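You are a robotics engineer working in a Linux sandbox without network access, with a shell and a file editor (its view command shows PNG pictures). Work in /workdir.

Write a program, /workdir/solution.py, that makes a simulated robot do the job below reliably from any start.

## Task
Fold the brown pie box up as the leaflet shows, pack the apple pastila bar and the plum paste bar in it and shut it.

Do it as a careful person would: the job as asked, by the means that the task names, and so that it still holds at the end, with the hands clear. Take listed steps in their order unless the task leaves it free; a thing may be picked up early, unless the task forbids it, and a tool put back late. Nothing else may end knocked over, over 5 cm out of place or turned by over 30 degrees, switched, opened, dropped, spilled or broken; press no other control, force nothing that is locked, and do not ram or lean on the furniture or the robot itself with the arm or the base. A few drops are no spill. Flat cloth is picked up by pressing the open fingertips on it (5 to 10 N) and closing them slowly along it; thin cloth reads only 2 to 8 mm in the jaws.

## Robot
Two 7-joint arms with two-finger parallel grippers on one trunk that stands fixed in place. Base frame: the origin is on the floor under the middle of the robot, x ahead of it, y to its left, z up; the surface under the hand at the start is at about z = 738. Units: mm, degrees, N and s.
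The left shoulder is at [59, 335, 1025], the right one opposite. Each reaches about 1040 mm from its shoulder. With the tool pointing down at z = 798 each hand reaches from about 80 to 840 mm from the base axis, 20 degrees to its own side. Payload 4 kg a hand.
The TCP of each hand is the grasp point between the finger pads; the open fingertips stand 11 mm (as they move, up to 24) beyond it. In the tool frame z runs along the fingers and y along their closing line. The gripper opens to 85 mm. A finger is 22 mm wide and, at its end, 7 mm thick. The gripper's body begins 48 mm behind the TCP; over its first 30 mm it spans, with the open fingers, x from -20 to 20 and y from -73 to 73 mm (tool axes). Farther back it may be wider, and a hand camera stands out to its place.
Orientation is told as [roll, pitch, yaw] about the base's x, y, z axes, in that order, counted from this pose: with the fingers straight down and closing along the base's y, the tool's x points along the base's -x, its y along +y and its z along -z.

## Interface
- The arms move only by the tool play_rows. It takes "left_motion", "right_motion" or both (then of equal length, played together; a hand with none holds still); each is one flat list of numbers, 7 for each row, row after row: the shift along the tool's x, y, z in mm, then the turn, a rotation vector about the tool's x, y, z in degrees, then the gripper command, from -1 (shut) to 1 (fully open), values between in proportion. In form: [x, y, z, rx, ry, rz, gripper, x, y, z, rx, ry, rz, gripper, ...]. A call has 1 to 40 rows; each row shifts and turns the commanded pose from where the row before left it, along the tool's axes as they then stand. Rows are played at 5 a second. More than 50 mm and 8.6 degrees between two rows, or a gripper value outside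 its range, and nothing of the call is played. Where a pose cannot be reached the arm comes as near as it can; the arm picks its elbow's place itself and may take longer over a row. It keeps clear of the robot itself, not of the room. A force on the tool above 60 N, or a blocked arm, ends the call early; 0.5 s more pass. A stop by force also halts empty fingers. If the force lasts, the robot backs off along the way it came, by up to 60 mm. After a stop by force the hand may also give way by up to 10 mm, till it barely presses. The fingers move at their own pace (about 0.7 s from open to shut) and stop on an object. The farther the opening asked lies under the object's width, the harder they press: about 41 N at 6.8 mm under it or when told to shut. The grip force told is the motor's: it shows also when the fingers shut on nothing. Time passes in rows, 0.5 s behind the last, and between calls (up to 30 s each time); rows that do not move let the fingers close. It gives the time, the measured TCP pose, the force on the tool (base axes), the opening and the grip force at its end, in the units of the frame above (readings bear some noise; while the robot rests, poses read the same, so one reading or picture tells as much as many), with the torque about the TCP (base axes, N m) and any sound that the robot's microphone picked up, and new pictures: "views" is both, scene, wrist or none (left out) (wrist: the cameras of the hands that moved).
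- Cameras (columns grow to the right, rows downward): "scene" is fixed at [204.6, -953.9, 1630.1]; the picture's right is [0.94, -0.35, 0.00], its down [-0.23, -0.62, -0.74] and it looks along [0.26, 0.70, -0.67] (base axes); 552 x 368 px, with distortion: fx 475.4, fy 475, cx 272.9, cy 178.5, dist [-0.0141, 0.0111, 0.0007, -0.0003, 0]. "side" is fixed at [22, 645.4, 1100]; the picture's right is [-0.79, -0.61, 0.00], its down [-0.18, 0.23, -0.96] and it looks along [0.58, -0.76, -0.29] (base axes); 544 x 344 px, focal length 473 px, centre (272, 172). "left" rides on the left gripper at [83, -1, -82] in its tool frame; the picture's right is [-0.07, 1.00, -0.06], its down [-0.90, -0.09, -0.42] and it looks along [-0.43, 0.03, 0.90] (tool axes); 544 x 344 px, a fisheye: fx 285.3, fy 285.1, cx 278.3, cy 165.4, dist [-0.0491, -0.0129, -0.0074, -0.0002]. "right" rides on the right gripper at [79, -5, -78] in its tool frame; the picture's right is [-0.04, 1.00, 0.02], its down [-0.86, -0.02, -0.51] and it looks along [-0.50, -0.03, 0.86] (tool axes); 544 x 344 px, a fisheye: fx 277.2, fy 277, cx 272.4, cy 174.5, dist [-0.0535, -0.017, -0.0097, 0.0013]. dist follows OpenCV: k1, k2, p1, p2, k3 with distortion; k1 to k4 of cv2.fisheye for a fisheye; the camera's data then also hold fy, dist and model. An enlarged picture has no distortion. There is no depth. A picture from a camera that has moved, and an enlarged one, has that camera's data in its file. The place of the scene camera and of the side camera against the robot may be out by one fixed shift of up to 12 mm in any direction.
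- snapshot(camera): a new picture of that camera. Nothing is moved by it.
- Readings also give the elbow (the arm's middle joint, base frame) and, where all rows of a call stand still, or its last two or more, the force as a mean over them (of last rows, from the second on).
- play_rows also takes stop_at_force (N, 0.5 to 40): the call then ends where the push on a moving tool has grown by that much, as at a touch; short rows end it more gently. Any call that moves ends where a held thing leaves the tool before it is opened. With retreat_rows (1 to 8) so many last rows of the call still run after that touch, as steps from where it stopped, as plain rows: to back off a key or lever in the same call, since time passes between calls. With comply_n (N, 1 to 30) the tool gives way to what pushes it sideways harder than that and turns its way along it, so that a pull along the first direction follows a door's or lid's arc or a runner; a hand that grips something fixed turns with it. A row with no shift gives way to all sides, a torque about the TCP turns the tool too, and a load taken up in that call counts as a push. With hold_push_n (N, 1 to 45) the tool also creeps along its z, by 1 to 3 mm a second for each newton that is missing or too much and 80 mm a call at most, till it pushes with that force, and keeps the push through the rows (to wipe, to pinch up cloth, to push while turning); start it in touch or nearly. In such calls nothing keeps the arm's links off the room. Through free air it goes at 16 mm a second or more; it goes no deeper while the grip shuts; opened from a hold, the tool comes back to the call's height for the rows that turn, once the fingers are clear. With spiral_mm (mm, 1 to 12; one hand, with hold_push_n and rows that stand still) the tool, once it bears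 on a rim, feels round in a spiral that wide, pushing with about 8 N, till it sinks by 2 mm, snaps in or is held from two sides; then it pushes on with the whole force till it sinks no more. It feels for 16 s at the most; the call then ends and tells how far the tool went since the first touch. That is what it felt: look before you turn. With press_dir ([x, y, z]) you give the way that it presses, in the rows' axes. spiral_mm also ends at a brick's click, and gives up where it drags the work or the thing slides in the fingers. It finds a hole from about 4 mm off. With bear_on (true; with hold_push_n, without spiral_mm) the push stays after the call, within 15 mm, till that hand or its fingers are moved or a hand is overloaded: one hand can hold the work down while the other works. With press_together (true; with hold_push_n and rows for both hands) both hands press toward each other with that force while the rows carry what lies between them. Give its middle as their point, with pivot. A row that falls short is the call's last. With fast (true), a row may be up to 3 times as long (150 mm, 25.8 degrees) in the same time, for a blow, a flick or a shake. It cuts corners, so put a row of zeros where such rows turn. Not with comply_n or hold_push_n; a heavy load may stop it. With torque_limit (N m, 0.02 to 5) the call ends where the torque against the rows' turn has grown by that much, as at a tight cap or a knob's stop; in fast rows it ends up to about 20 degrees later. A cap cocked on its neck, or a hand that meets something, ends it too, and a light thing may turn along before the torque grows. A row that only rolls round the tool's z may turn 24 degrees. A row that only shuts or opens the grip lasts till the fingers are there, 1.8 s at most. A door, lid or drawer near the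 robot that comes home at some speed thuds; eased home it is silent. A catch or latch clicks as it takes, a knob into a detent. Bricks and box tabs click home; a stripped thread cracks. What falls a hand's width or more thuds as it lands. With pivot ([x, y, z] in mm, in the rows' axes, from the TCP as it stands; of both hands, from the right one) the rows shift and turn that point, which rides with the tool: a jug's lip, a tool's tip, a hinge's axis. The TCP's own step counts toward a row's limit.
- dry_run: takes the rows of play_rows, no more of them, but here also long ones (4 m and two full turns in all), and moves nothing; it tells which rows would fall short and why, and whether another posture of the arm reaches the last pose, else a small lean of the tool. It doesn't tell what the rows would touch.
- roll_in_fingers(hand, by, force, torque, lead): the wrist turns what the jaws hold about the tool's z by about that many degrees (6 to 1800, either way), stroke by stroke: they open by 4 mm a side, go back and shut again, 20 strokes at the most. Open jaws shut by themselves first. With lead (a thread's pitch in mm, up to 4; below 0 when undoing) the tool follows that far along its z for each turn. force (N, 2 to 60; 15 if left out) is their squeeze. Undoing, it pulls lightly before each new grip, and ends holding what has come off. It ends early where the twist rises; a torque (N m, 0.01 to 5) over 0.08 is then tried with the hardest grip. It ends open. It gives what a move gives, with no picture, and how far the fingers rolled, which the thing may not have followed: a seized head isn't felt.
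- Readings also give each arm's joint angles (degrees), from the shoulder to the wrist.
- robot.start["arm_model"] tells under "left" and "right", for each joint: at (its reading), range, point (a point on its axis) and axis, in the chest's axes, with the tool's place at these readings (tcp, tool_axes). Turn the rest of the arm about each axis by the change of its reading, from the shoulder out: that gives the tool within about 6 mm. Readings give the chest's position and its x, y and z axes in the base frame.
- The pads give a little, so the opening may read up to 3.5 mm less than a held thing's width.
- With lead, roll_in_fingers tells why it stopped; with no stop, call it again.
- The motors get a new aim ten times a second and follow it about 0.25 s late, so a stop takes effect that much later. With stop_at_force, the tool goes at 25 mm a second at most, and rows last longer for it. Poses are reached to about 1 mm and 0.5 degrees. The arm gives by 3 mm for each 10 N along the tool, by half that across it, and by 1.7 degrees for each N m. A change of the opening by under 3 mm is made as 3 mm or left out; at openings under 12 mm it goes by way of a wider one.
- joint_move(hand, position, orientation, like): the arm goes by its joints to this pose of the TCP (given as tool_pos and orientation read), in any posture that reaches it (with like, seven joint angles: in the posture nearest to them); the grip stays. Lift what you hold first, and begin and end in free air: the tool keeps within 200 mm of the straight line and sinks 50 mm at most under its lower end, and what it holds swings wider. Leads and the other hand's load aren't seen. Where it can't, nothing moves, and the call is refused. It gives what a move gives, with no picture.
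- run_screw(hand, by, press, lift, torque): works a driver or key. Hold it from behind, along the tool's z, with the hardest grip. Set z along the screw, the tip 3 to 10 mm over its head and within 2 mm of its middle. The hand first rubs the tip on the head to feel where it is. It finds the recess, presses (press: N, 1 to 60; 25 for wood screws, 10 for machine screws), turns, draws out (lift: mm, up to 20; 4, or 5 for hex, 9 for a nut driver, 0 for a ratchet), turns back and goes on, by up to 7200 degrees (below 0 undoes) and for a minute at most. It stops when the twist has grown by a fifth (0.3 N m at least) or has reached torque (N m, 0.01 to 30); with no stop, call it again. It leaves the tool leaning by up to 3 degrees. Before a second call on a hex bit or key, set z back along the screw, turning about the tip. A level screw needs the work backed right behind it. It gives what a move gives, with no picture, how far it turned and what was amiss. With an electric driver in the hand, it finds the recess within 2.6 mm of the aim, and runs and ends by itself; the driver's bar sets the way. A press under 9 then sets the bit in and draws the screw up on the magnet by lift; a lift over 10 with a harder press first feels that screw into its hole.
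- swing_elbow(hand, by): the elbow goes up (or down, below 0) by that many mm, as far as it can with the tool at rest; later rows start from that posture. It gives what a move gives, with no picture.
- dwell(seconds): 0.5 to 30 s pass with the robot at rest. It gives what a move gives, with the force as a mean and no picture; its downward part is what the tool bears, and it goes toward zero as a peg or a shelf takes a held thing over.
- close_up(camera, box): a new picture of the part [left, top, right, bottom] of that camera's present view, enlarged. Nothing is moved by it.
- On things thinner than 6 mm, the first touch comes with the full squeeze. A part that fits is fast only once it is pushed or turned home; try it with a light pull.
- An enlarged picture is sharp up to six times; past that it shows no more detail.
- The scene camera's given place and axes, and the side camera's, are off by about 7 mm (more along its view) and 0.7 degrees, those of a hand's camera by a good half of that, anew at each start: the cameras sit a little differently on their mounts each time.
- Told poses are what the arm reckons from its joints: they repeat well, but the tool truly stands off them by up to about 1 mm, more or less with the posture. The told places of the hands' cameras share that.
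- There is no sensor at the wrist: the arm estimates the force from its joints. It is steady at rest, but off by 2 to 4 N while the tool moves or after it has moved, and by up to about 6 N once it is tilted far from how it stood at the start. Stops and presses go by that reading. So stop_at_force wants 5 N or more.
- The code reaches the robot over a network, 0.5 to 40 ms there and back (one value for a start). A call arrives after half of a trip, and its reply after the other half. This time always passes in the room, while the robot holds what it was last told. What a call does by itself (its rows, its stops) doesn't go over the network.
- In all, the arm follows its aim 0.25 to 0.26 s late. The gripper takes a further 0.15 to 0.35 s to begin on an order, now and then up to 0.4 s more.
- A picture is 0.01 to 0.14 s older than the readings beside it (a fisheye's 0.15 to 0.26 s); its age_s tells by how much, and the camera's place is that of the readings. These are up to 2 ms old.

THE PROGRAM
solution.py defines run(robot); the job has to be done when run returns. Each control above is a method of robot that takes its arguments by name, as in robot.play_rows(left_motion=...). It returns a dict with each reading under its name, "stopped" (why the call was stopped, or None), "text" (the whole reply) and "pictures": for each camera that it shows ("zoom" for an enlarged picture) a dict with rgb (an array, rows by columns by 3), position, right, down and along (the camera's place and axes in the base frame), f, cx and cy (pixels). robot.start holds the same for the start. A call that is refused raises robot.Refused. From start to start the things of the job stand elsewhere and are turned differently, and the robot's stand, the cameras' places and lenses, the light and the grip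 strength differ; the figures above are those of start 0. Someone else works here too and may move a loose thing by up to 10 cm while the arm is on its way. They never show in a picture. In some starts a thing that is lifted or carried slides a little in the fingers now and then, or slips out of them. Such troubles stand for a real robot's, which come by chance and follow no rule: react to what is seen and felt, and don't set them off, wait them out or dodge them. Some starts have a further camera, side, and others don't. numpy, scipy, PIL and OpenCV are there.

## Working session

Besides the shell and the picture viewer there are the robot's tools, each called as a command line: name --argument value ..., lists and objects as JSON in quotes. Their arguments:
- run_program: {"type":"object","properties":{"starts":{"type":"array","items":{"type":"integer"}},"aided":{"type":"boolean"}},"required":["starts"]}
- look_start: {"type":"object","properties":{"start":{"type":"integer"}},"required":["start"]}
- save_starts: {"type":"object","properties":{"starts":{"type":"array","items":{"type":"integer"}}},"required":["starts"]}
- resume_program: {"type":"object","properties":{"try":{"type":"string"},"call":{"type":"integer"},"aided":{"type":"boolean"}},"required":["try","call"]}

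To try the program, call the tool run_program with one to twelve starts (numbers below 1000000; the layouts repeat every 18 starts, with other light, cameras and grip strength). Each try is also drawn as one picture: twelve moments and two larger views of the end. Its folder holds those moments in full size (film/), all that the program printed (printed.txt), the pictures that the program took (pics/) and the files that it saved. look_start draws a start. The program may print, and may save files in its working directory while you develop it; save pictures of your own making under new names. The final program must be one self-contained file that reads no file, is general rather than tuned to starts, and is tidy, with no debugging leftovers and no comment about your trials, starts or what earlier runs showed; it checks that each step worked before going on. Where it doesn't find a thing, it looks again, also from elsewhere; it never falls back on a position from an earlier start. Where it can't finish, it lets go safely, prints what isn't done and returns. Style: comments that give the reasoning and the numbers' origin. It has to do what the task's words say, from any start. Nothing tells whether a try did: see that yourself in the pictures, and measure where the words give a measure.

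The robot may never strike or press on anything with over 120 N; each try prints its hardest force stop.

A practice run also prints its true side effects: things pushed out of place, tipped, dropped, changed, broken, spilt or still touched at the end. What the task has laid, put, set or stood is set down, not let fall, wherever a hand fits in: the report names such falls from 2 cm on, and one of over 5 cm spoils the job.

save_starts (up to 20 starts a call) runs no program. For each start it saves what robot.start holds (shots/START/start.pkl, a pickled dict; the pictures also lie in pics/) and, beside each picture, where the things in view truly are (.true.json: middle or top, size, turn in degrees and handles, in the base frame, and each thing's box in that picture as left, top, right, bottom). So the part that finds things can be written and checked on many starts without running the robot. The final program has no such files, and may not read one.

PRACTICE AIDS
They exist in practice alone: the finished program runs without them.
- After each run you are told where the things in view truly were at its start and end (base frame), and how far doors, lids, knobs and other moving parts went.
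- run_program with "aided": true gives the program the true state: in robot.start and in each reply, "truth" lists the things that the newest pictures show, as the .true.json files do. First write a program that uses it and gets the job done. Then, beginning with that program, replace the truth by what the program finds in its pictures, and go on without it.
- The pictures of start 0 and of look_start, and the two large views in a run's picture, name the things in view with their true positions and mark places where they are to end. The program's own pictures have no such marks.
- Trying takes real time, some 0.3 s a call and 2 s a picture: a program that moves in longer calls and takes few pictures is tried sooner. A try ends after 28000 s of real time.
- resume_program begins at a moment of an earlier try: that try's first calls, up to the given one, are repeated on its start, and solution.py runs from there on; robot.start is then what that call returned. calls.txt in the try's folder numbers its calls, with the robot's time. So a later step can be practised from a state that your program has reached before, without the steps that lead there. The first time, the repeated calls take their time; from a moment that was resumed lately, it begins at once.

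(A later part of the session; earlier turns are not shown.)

```bash
cd /workdir && ls && cat dev/lib2.py && cat dev/mk.py && cat dev/sA.py
```

```text
dev
pics
runs
shots
solution.py
start0
tmp
import numpy as np, cv2, pickle, json, time
from scipy.spatial.transform import Rotation as Rot
R0=np.diag([-1.,1.,-1.])
def rpy(o): return Rot.from_euler('xyz',o,degrees=True).as_matrix()@R0
def torpy(R): return Rot.from_matrix(R@R0).as_euler('xyz',degrees=True)
def rot(ax,deg): return Rot.from_rotvec(np.radians(deg)*np.array(ax,float)).as_matrix()
RX=lambda d:rot([1,0,0],d); RY=lambda d:rot([0,1,0],d); RZ=lambda d:rot([0,0,1],d)
V=lambda *a:np.array(a,float)
sind=lambda d:np.sin(np.radians(d)); cosd=lambda d:np.cos(np.radians(d))
def lean(yaw,lx=0,ly=0):
    """tool turned by yaw, body leaning toward +X by lx and toward +Y by ly"""
    return rot([-ly,lx,0],1)@RZ(yaw)@R0
SH={'right side':'ns','left side':'fs','right front ear':'nfe','left front ear':'ffe','right back ear':'nbe','left back ear':'fbe','front wall':'fw','wall top':'wt','inner wall':'iw','back wall':'bw','lid':'lid','right lid wing':'nw','left lid wing':'fwg','lid flap':'flap'}
class Bot:
    def __init__(s,robot):
        s.r=robot; s.last=robot.start; s.T={}; s.n=0; s.shown={}; s.cams=dict(robot.start.get('pictures',{}))
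        s.open={h:min(85,s.last[h+'_gripper_width']) for h in('left','right')}
        for h in s.open:
            if s.open[h]<2: s.open[h]=0
        s.O=np.zeros(3); s.B=np.eye(3); s.note(s.last)
        s.cmd={h:s.meas_base(h) for h in('left','right')}; s.log={}
        if STATE: s.__dict__.update(pickle.loads(STATE)); s.note(s.last)
    def save(s):
        s.log[s.n]=pickle.dumps({k:v for k,v in s.__dict__.items() if k not in('r','last','log','cams')}|{'cams':{c:{k:(v if k!='rgb' else np.zeros(v.shape[:2]+(0,))) for k,v in p.items()} for c,p in s.cams.items()}})
        pickle.dump(s.log,open('state.pkl','wb'))
        with open('readings.txt','a') as f: print(json.dumps({k:v for k,v in s.last.items() if k not in('text','pictures','truth')}|{'n':s.n,'cmd':{h:[c[0].tolist(),c[1].tolist()] for h,c in s.cmd.items()}}),file=f)
    def ang(s,k): return s.T['brown pie box '+{v:k for k,v in SH.items()}[k]]['now']
    def note(s,r):
        s.fresh=[t['name'] for t in r.get('truth',[])]
        for t in r.get('truth',[]): s.T[t['name']]=t
    def frame(s):
        b=s.T['brown pie box']; s.O=V(*b['centre'][:2],b['foot_top_z'][0]); s.B=RZ(b['yaw']-180); s.W,s.L=b['size'][:2]
    def meas_base(s,h): return np.array(s.last[h+'_tool_pos'],float),rpy(s.last[h+'_orientation'])
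    def meas(s,h): p,R=s.meas_base(h); return s.B.T@(p-s.O),s.B.T@R
    def pose(s,h): p,R=s.cmd[h]; return s.B.T@(p-s.O),s.B.T@R
    def force(s,h): return s.B.T@np.array(s.last[h+'_force'])
    def line(s,a,b,step=40,turn=8):
        (p0,Ra),(p,R)=a[:2],b[:2]
        rv=Rot.from_matrix(Ra.T@R).as_rotvec()
        n=int(max(1,np.ceil(np.linalg.norm(p-p0)/step),np.ceil(np.degrees(np.linalg.norm(rv))/turn)))
        return [(p0+(p-p0)*k/n,Ra@Rot.from_rotvec(rv*k/n).as_matrix())+tuple(b[2:]) for k in range(1,n+1)]
    def play(s,left=None,right=None,sync=False,**kw):
        paths={h:p for h,p in(('left',left),('right',right)) if p}
        n=max(map(len,paths.values()))
        for h in paths: paths[h]=list(paths[h])+[paths[h][-1]]*(n-len(paths[h]))
        for i in range(0,n,40):
            args={}
            for h,path in paths.items():
                if sync: s.cmd[h]=s.meas_base(h)
                p0,Ra=s.cmd[h]; rows=[]
                for w in path[i:i+40]:
                    p,R=s.O+s.B@w[0],s.B@w[1]
                    if len(w)>2: s.open[h]=w[2]
                    rows+=[*(Ra.T@(p-p0)),*Rot.from_matrix(Ra.T@R).as_rotvec(degrees=True),s.open[h]/42.5-1]
                    p0,Ra=p,R
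                s.cmd[h]=(p0,Ra); args[h+'_motion']=[float(x) for x in rows]
            s.last=s.r.play_rows(**args,**kw); s.n+=1; s.note(s.last)
            extra=[l for l in s.last['text'].split('\n') if not l.startswith(('clock','left_','right_','chest','right joints','left joints','stops so far')) and 'as much as was asked' not in l]
            if extra: print('   >>',s.n,extra)
            if 'out of reach' in s.last['text'] or 'short by' in s.last['text']: print(s.last['stopped']); raise RuntimeError('reach')
            if s.last['stopped']:
                for h in s.cmd: s.cmd[h]=s.meas_base(h)
            s.save()
            if s.last['stopped']: break
        return s.last
    def path(s,h,ways,step=40,turn=8):
        out=[];a=s.pose(h)
        for w in ways: out+=s.line(a,w,step,turn); a=w
        return out
    def go(s,h,*ways,step=40,turn=8,**kw): return s.play(**{h:s.path(h,ways,step,turn)},**kw)
    def both(s,l,r,step=40,turn=8,**kw): return s.play(left=s.path('left',l,step,turn),right=s.path('right',r,step,turn),**kw)
    def rep(s,tag='',hands=('left','right')):
        o=f'{s.n} {tag}'
        f=lambda v:'['+' '.join(f'{x:.0f}' for x in v)+']'
        for h in hands:
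            p,R=s.meas(h); pc,Rc=s.pose(h)
            o+=f" | {h[0]} e{f(p-pc)} F{f(s.force(h))} g{s.last[h+'_gripper_width']:.0f}"
        o+=' | '+' '.join(f"{v}={s.T['brown pie box '+k]['now']:.0f}" for k,v in SH.items() if 'brown pie box '+k in s.fresh and abs(s.T['brown pie box '+k]['now']-s.shown.get(k,0))>.9)
        s.shown.update({k:s.T['brown pie box '+k]['now'] for k in SH if 'brown pie box '+k in s.fresh and abs(s.T['brown pie box '+k]['now']-s.shown.get(k,0))>.9})
        if 'brown pie box' in s.fresh:
            b=s.T['brown pie box']; o+=f" box{np.round(s.B.T@(V(*b['centre'])-s.O)).astype(int).tolist()} y{b['yaw']:.0f} t{b['tilt']}"
        print(o)
    def zoom(s,cam,pt,size=200):
        c=s.cams[cam]; d=s.O+s.B@V(*pt)-c['position']; z=d@c['along']
        u,v=c['cx']+c['f']*(d@c['right'])/z,c['cy']+c['f']*(d@c['down'])/z; r=c['f']*size/2/z
        Hh,Ww=c['rgb'].shape[:2]
        r_=s.r.close_up(camera=cam,box=[int(max(0,u-r)),int(max(0,v-r)),int(min(Ww,u+r)),int(min(Hh,v+r))]); s.n+=1; s.note(r_); s.save(); return r_
    def snap(s,cam):
        r=s.r.snapshot(camera=cam); s.n+=1; s.note(r); s.cams[cam]=r['pictures'][cam]; s.save(); return r
def reach(w): return float(np.sqrt(57.5**2-(w/2-5.5)**2)-33)
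def tip(pt,R,w,off=(0,0,0)):
    """TCP pose that puts the tool point (off + fingertip plane) at pt"""
    return (V(*pt)-R@(V(*off)+V(0,0,reach(w))),R,w)

def touch(b,h,d,f=6):
    p,R=b.pose(h); b.go(h,(p+V(*d),R),step=2,stop_at_force=f)
    if not b.last['stopped']: print('NO TOUCH')
def press(b,h,F=30):
    f0=b.force(h); c=.7 if h=='left' else .33
    p,R=b.pose(h); b.play(**{h:[(p+V(0,0,-F*c*.35),R)]+[(p+V(0,0,-F*c*.7),R)]*3})
    for k in range(2):
        e=b.force(h)-f0-V(0,0,F); p,R=b.pose(h); b.play(**{h:[(p+e*V(.3,.3,c),R)]*3})
def unload(b,h,up=0):
    p,R=b.meas(h); R=b.pose(h)[1]; b.go(h,(p,R),(p+V(0,0,4),R),(p+V(0,0,4+up),R),step=20)
def tipof(b,h,off=(0,0,0),meas=False):
    p,R=b.meas(h) if meas else b.pose(h); return p+R@(V(*off)+V(0,0,reach(b.open[h])))
import sys,pickle,glob
st=None
if len(sys.argv)>2:
    d=glob.glob(f'/workdir/runs/{sys.argv[2]}*')[0]; log=pickle.load(open(d+'/state.pkl','rb'))
    n=int(sys.argv[3]) if len(sys.argv)>3 else max(log); st=log[n]; print(d,n)
open('/workdir/solution.py','w').write(f'STATE={st!r}\n'+open('/workdir/dev/lib2.py').read()+open(sys.argv[1]).read())
def side(b,s,H,Y=-10):
    W=b.W; R=lean(90,0,0); off=(0,7*s,0)
    def at(x,z): return tip((s*(W/2+x),Y,z),R,0,off)
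    b.go('right',at(H+5,100),at(H+5,8)); b.play(right=[b.pose('right')]*2)
    touch(b,'right',(0,0,-14)); z0=tipof(b,'right')[2]
    press(b,'left',32); b.rep('hold')
    r=H-4.5
    for a0,a1 in [(0,30),(8,55)]:
        dz=r*sind(a0)
        b.go('right',at(H+3,z0+.3),at(r*cosd(a0),z0+.3),step=3); b.rep('in',['right'])
        b.go('right',*[at(r*cosd(a),z0+.3+r*sind(a)-dz) for a in np.arange(a0+4,a1+1,4)]); b.rep('up',['right'])
        b.go('right',at(H+6,z0+15),at(H+6,z0+3),step=6); b.rep('off',[])
    b.go('right',at(H-2,z0+3),at(40,z0+20),at(22,z0+34),at(6,z0+38),step=6); b.rep('up',['right'])
    b.go('right',*[at(40*cosd(a)+1.5*sind(a),z0+1.5+40*sind(a)-1.5*cosd(a)) for a in np.arange(100,141,10)],step=6); b.rep('over',['right'])
    b.zoom('side',(0,0,80),300)
    b.go('right',at(0,50),at(25,60),at(25,100),step=10); b.rep('off',[])
def run(robot):
    b=Bot(robot); b.frame(); W,L,H=b.W,b.L,58
    RL=lean(90,0,30)
    b.both([tip((0,50,150),RL,0)],[tip((-W/2-H-5,-10,120),lean(90),0)])
    b.go('left',tip((0,50,18),RL,0)); b.play(left=[b.pose('left')]*2); touch(b,'left',(0,0,-20))
    side(b,-1,H); b.frame()
    b.go('right',tip((0,-60,110),lean(90),0))
    side(b,1,H); b.frame()
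    # near back ear: push round with the +X finger, then pinch
    s=-1; R=lean(90,s*8,0); z=22; hx=s*(W/2+6); hy=-(L/2-3.5)
    def at(x,y,w): return tip((hx-s*x,hy-y,z),R,w,(0,s*w/2,0))
    b.go('right',tip((0,-130,110),R,0),(at(-30,35,0)[0]+V(0,0,70),R),at(-30,35,0))
    for x,y,w in [(0,35,10),(20,22,40),(28,5,50),(25,-12,50),(18,-24,45)]:
        b.go('right',at(x,y,w),step=6); b.rep(f'ear{x},{y}',['right'])
    b.zoom('scene',(hx,hy,40),200)
    for w in [24,16,10,6]:
        b.play(right=[tip((hx-s*3,hy+26,z),R,w)]*3); b.rep(f'pinch{w}',['right']); print(b.last['right_grip_force'])
    b.play(right=[tip((hx-s*3,hy+26,z),R,40)]*3)
    b.go('right',tip((hx-s*3,hy+26,90),R,40),step=10); b.rep('off',[])
    b.zoom('side',(hx,hy,40),200)
```

```bash
cd /workdir && ls runs runs/017_start16 && tail -30 runs/017_start16/readings.txt | cut -c1-400
```

```text
runs:
002_start6
003_start5
004_start6
005_start16
006_start16
007_start16
008_start16
009_start16
010_start16
011_start16
012_start16
013_start16
014_start16
015_start16
016_start16
017_start16

runs/017_start16:
calls.txt
film
film.png
pics
printed.txt
readings.txt
solution.py
state.pkl
{"stopped": null, "clock": 2.7, "left_tool_pos": [565.8, -163.4, 911.0], "left_orientation": [0.1, 30.1, 76.1], "left_force": [-1.3, -0.9, 1.1], "left_torque": [0.01, -0.14, 0.23], "left_gripper_width": 0.0, "left_grip_force": 29.2, "left_joint angles": [22.3, 57.0, -26.7, 51.9, -6.5, 62.6, 71.0], "left_elbow": [387.1, 202.2, 1255.9], "right_tool_pos": [414.5, -199.3, 883.5], "right_orientation": 
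{"stopped": null, "clock": 4.2, "left_tool_pos": [565.4, -163.0, 779.0], "left_orientation": [0.1, 30.1, 76.1], "left_force": [-1.0, -0.5, -0.2], "left_torque": [0.11, -0.24, 0.19], "left_gripper_width": 0.0, "left_grip_force": 29.6, "left_joint angles": [21.3, 66.4, -27.0, 58.1, -5.5, 48.8, 76.4], "left_elbow": [419.9, 195.9, 1196.0], "right_tool_pos": [414.6, -199.5, 883.7], "right_orientation":
{"stopped": null, "clock": 5.1, "left_tool_pos": [565.1, -163.1, 779.2], "left_orientation": [0.1, 30.1, 76.1], "left_force": [-1.0, -0.8, -0.3], "left_mean force": [-0.98, -0.82, -0.33], "left_torque": [0.12, -0.21, 0.15], "left_gripper_width": 0.0, "left_grip_force": 29.9, "left_joint angles": [21.4, 66.4, -27.0, 58.2, -5.5, 48.7, 76.4], "left_elbow": [420.1, 195.0, 1196.1], "right_tool_pos": [4
{"stopped": "stopped in row 8 (left hand): the force on the tool changed by as much as was asked; the commanded pose now lies on the row's line, as far along as the tool got", "clock": 7.3, "left_tool_pos": [565.3, -162.9, 769.6], "left_orientation": [0.1, 30.1, 76.1], "left_force": [1.1, -0.1, 1.1], "left_torque": [-0.08, -0.02, 0.04], "left_gripper_width": 0.0, "left_grip_force": 26.7, "left_joi
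{"stopped": null, "clock": 8.8, "left_tool_pos": [565.5, -163.1, 769.7], "left_orientation": [0.1, 30.1, 76.1], "left_force": [1.6, -0.3, 0.5], "left_torque": [-0.05, 0.04, 0.01], "left_gripper_width": 0.0, "left_grip_force": 27.3, "left_joint angles": [21.4, 67.3, -27.0, 58.2, -5.4, 48.0, 76.7], "left_elbow": [422.9, 194.8, 1190.0], "right_tool_pos": [407.3, -197.7, 772.0], "right_orientation": [
{"stopped": null, "clock": 9.7, "left_tool_pos": [565.5, -163.1, 769.6], "left_orientation": [0.1, 30.1, 76.1], "left_force": [1.8, -0.3, 0.7], "left_mean force": [1.79, -0.37, 0.55], "left_torque": [-0.07, 0.03, 0.01], "left_gripper_width": 0.0, "left_grip_force": 27.2, "left_joint angles": [21.4, 67.3, -27.0, 58.2, -5.4, 48.0, 76.7], "left_elbow": [422.9, 194.8, 1190.0], "right_tool_pos": [407.5
{"stopped": "stopped in row 6 (right hand): the force on the tool changed by as much as was asked; the commanded pose now lies on the row's line, as far along as the tool got", "clock": 11.5, "left_tool_pos": [565.3, -163.0, 769.6], "left_orientation": [0.1, 30.1, 76.1], "left_force": [1.5, -0.1, 0.6], "left_torque": [-0.06, 0.06, 0.01], "left_gripper_width": 0.0, "left_grip_force": 26.9, "left_jo
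{"stopped": null, "clock": 12.8, "left_tool_pos": [566.3, -163.9, 769.2], "left_orientation": [-0.2, 30.4, 75.9], "left_force": [-4.9, 5.2, 20.0], "left_mean force": [-4.89, 5.26, 19.83], "left_torque": [0.01, 0.01, 0.16], "left_gripper_width": 0.0, "left_grip_force": 26.5, "left_joint angles": [21.2, 67.5, -27.3, 58.1, -5.4, 47.7, 77.1], "left_elbow": [424.2, 195.9, 1189.1], "right_tool_pos": [40
{"stopped": null, "clock": 13.9, "left_tool_pos": [566.2, -163.7, 769.0], "left_orientation": [-0.8, 30.7, 75.6], "left_force": [-5.3, 6.5, 30.7], "left_mean force": [-5.46, 6.75, 30.67], "left_torque": [0.0, 0.12, 0.07], "left_gripper_width": 0.0, "left_grip_force": 26.9, "left_joint angles": [20.8, 67.3, -27.6, 59.0, -5.4, 46.6, 77.6], "left_elbow": [424.0, 198.0, 1189.9], "right_tool_pos": [407
{"stopped": null, "clock": 15.0, "left_tool_pos": [566.1, -163.6, 769.0], "left_orientation": [-1.1, 30.9, 75.4], "left_force": [-3.5, 3.8, 31.0], "left_mean force": [-3.36, 3.77, 31.06], "left_torque": [0.03, 0.02, 0.08], "left_gripper_width": 0.0, "left_grip_force": 26.8, "left_joint angles": [20.6, 67.2, -27.8, 59.6, -5.5, 46.0, 77.8], "left_elbow": [424.1, 198.9, 1190.8], "right_tool_pos": [40
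{"stopped": null, "clock": 16.3, "left_tool_pos": [566.1, -163.6, 769.0], "left_orientation": [-1.1, 30.9, 75.4], "left_force": [-3.2, 3.5, 30.9], "left_torque": [0.04, 0.02, 0.08], "left_gripper_width": 0.0, "left_grip_force": 26.9, "left_joint angles": [20.6, 67.2, -27.8, 59.6, -5.5, 45.9, 77.8], "left_elbow": [424.1, 198.9, 1190.8], "right_tool_pos": [415.1, -200.3, 764.6], "right_orientation":
{"stopped": null, "clock": 18.2, "left_tool_pos": [566.1, -163.7, 769.0], "left_orientation": [-1.1, 30.9, 75.5], "left_force": [-3.2, 3.6, 31.1], "left_torque": [0.03, 0.05, 0.09], "left_gripper_width": 0.0, "left_grip_force": 27.3, "left_joint angles": [20.6, 67.2, -27.8, 59.6, -5.5, 45.9, 77.8], "left_elbow": [424.1, 198.9, 1190.8], "right_tool_pos": [422.4, -201.4, 790.3], "right_orientation":
{"stopped": null, "clock": 20.0, "left_tool_pos": [566.1, -163.7, 769.0], "left_orientation": [-1.1, 30.9, 75.5], "left_force": [-3.4, 3.5, 31.1], "left_torque": [0.05, 0.01, 0.11], "left_gripper_width": 0.0, "left_grip_force": 27.4, "left_joint angles": [20.6, 67.2, -27.8, 59.6, -5.5, 45.9, 77.8], "left_elbow": [424.1, 198.9, 1190.8], "right_tool_pos": [405.4, -197.4, 767.6], "right_orientation":
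{"stopped": null, "clock": 21.5, "left_tool_pos": [566.2, -163.7, 769.0], "left_orientation": [-1.2, 30.9, 75.5], "left_force": [-3.1, 3.4, 31.0], "left_torque": [0.05, 0.02, 0.09], "left_gripper_width": 0.0, "left_grip_force": 26.9, "left_joint angles": [20.6, 67.2, -27.8, 59.6, -5.5, 45.9, 77.8], "left_elbow": [424.1, 198.9, 1190.8], "right_tool_pos": [415.4, -200.6, 764.6], "right_orientation":
{"stopped": null, "clock": 24.2, "left_tool_pos": [566.5, -163.9, 769.0], "left_orientation": [-1.2, 30.9, 75.5], "left_force": [-3.3, 3.3, 30.5], "left_torque": [-0.02, -0.07, 0.17], "left_gripper_width": 0.0, "left_grip_force": 26.7, "left_joint angles": [20.6, 67.2, -27.8, 59.6, -5.5, 45.8, 77.8], "left_elbow": [424.1, 198.9, 1190.8], "right_tool_pos": [436.7, -205.7, 800.3], "right_orientation
{"stopped": null, "clock": 26.5, "left_tool_pos": [566.5, -163.9, 769.0], "left_orientation": [-1.2, 30.9, 75.5], "left_force": [-3.4, 3.3, 30.5], "left_torque": [-0.02, -0.1, 0.18], "left_gripper_width": 0.0, "left_grip_force": 27.0, "left_joint angles": [20.6, 67.2, -27.8, 59.6, -5.5, 45.8, 77.8], "left_elbow": [424.1, 198.9, 1190.8], "right_tool_pos": [406.0, -198.2, 766.7], "right_orientation"
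{"stopped": null, "clock": 29.6, "left_tool_pos": [566.5, -163.9, 769.0], "left_orientation": [-1.2, 30.9, 75.5], "left_force": [-3.2, 3.1, 30.4], "left_torque": [-0.02, -0.09, 0.17], "left_gripper_width": 0.0, "left_grip_force": 26.5, "left_joint angles": [20.6, 67.2, -27.8, 59.6, -5.5, 45.8, 77.8], "left_elbow": [424.1, 198.9, 1190.8], "right_tool_pos": [462.2, -212.6, 802.7], "right_orientation
```

```bash
cd /workdir && cat runs/017_start16/printed.txt | cut -c1-500 && python3 -c "
import json
for l in open('runs/017_start16/readings.txt'):
    d=json.loads(l); print(d['n'],d['right_joint angles'],d['right_elbow'],d['right_tool_pos'],d['right_orientation'])
"; tail -5 runs/017_start16/calls.txt | cut -c1-600
```

```text
10 hold | l e[6 -3 25] F[-4 3 31] g0 | r e[-0 0 0] F[-0 2 0] g0 |  box[1, -1, 2] y166 t0
11 in | r e[-2 -1 0] F[-4 2 1] g0 |  box[1, -1, 2] y166 t0
12 up | r e[-1 0 1] F[-2 0 -1] g0 |  box[1, -1, 2] y166 t0
13 off |  box[1, -1, 2] y166 t0
14 in | r e[-2 -1 0] F[-3 1 0] g0 |  box[1, -1, 2] y166 t0
15 up | r e[-0 -1 1] F[-0 2 -1] g0 |  box[2, -1, 2] y167 t0
16 off |  box[2, -1, 2] y167 t0
17 up | r e[-1 -1 1] F[-1 0 -1] g0 |  box[2, -1, 2] y167 t0
   >> 18 ['right hand out of reach, approached as far as the arm can: row 8 (row 8: joint 6, 7 at its end (1 is at the shoulder); short by 4.0 mm and 0.0 degrees)']
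None
Traceback (most recent call last):
  File "solution.py", line 129, in run
    side(b,-1,H); b.frame()
    ~~~~^^^^^^^^
  File "solution.py", line 121, in side
    b.go('right',*[at(40*cosd(a)+1.5*sind(a),z0+1.5+40*sind(a)-1.5*cosd(a)) for a in np.arange(100,141,10)],step=6); b.rep('over',['right'])
    ~~~~^^^^^^^^^^^^^^^^^^^^^^^^^^^^^^^^^^^^^^^^^^^^^^^^^^^^^^^^^^^^^^^^^^^^^^^^^^^^^^^^^^^^^^^^^^^^^^^^^^^^^^^^^^^
  File "solution.py", line 71, in go
    def go(s,h,*ways,step=40,turn=8,**kw): return s.play(**{h:s.path(h,ways,step,turn)},**kw)
                                                  ~~~~~~^^^^^^^^^^^^^^^^^^^^^^^^^^^^^^^^^^^^^
  File "solution.py", line 61, in play
    if 'out of reach' in s.last['text'] or 'short by' in s.last['text']: print(s.last['stopped']); raise RuntimeError('reach')
                                                                                                   ^^^^^^^^^^^^^^^^^^^^^^^^^^^
RuntimeError: reach
1 [-27.8, 58.7, -89.7, 111.6, 60.3, 78.6, 175.2] [370.0, -506.0, 1249.0] [414.5, -199.3, 883.5] [0.2, -0.1, 76.0]
2 [-27.8, 58.6, -89.7, 111.6, 60.3, 78.5, 175.2] [368.9, -506.1, 1250.0] [414.6, -199.5, 883.7] [0.2, -0.1, 75.9]
3 [-27.8, 58.6, -89.7, 111.6, 60.3, 78.5, 175.2] [369.1, -506.1, 1249.0] [414.6, -199.5, 883.7] [0.2, -0.1, 75.9]
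4 [-27.8, 58.6, -89.7, 111.6, 60.3, 78.5, 175.2] [369.1, -506.0, 1250.0] [414.6, -199.5, 883.7] [0.2, -0.1, 75.9]
5 [-23.5, 67.9, -77.3, 118.8, 75.4, 68.8, 165.9] [411.1, -494.2, 1189.0] [407.3, -197.7, 772.0] [0.3, -0.1, 75.9]
6 [-23.6, 67.9, -77.4, 118.8, 75.4, 68.8, 165.9] [411.1, -494.2, 1189.0] [407.5, -197.9, 772.4] [0.2, -0.1, 75.9]
7 [-23.2, 68.6, -76.3, 118.9, 76.5, 68.1, 165.4] [414.2, -493.0, 1184.1] [408.0, -197.4, 764.1] [0.2, -0.1, 75.9]
8 [-23.2, 68.6, -76.3, 118.9, 76.6, 68.1, 165.4] [414.2, -493.0, 1184.1] [407.7, -197.3, 764.3] [0.2, -0.1, 75.9]
9 [-23.2, 68.6, -76.3, 118.9, 76.6, 68.1, 165.4] [414.2, -493.0, 1184.1] [407.6, -197.3, 764.5] [0.2, -0.1, 75.9]
10 [-23.2, 68.6, -76.3, 118.9, 76.6, 68.1, 165.4] [414.2, -493.0, 1184.1] [407.6, -197.3, 764.4] [0.2, -0.1, 75.9]
11 [-23.4, 68.6, -76.0, 117.9, 76.5, 68.5, 166.7] [413.2, -493.9, 1184.0] [415.1, -200.3, 764.6] [-0.1, 0.1, 75.9]
12 [-24.5, 66.1, -78.5, 116.1, 72.7, 70.2, 169.7] [403.2, -498.1, 1200.9] [422.4, -201.4, 790.3] [-0.3, 0.1, 75.9]
13 [-22.8, 67.4, -75.9, 119.4, 76.2, 67.6, 164.8] [412.0, -489.1, 1192.0] [405.4, -197.4, 767.6] [-0.3, 0.1, 75.9]
14 [-23.5, 68.7, -76.1, 117.9, 76.5, 68.5, 166.7] [413.0, -494.1, 1183.8] [415.4, -200.6, 764.6] [-0.1, 0.1, 75.9]
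15 [-25.4, 65.7, -79.4, 113.4, 71.1, 71.6, 173.2] [400.0, -503.1, 1204.1] [436.7, -205.7, 800.3] [-0.3, 0.1, 75.9]
16 [-23.0, 68.0, -76.3, 119.4, 76.5, 68.1, 164.8] [412.9, -491.0, 1188.0] [406.0, -198.2, 766.7] [-0.2, 0.1, 75.9]
17 [-26.6, 73.3, -86.6, 108.9, 75.3, 81.7, 175.1] [414.0, -520.0, 1152.0] [462.2, -212.6, 802.7] [-0.2, 0.1, 75.9]
14 21.5 s play_rows
15 24.2 s play_rows
16 26.5 s play_rows
17 29.6 s play_rows
18 31.8 s play_rows
```

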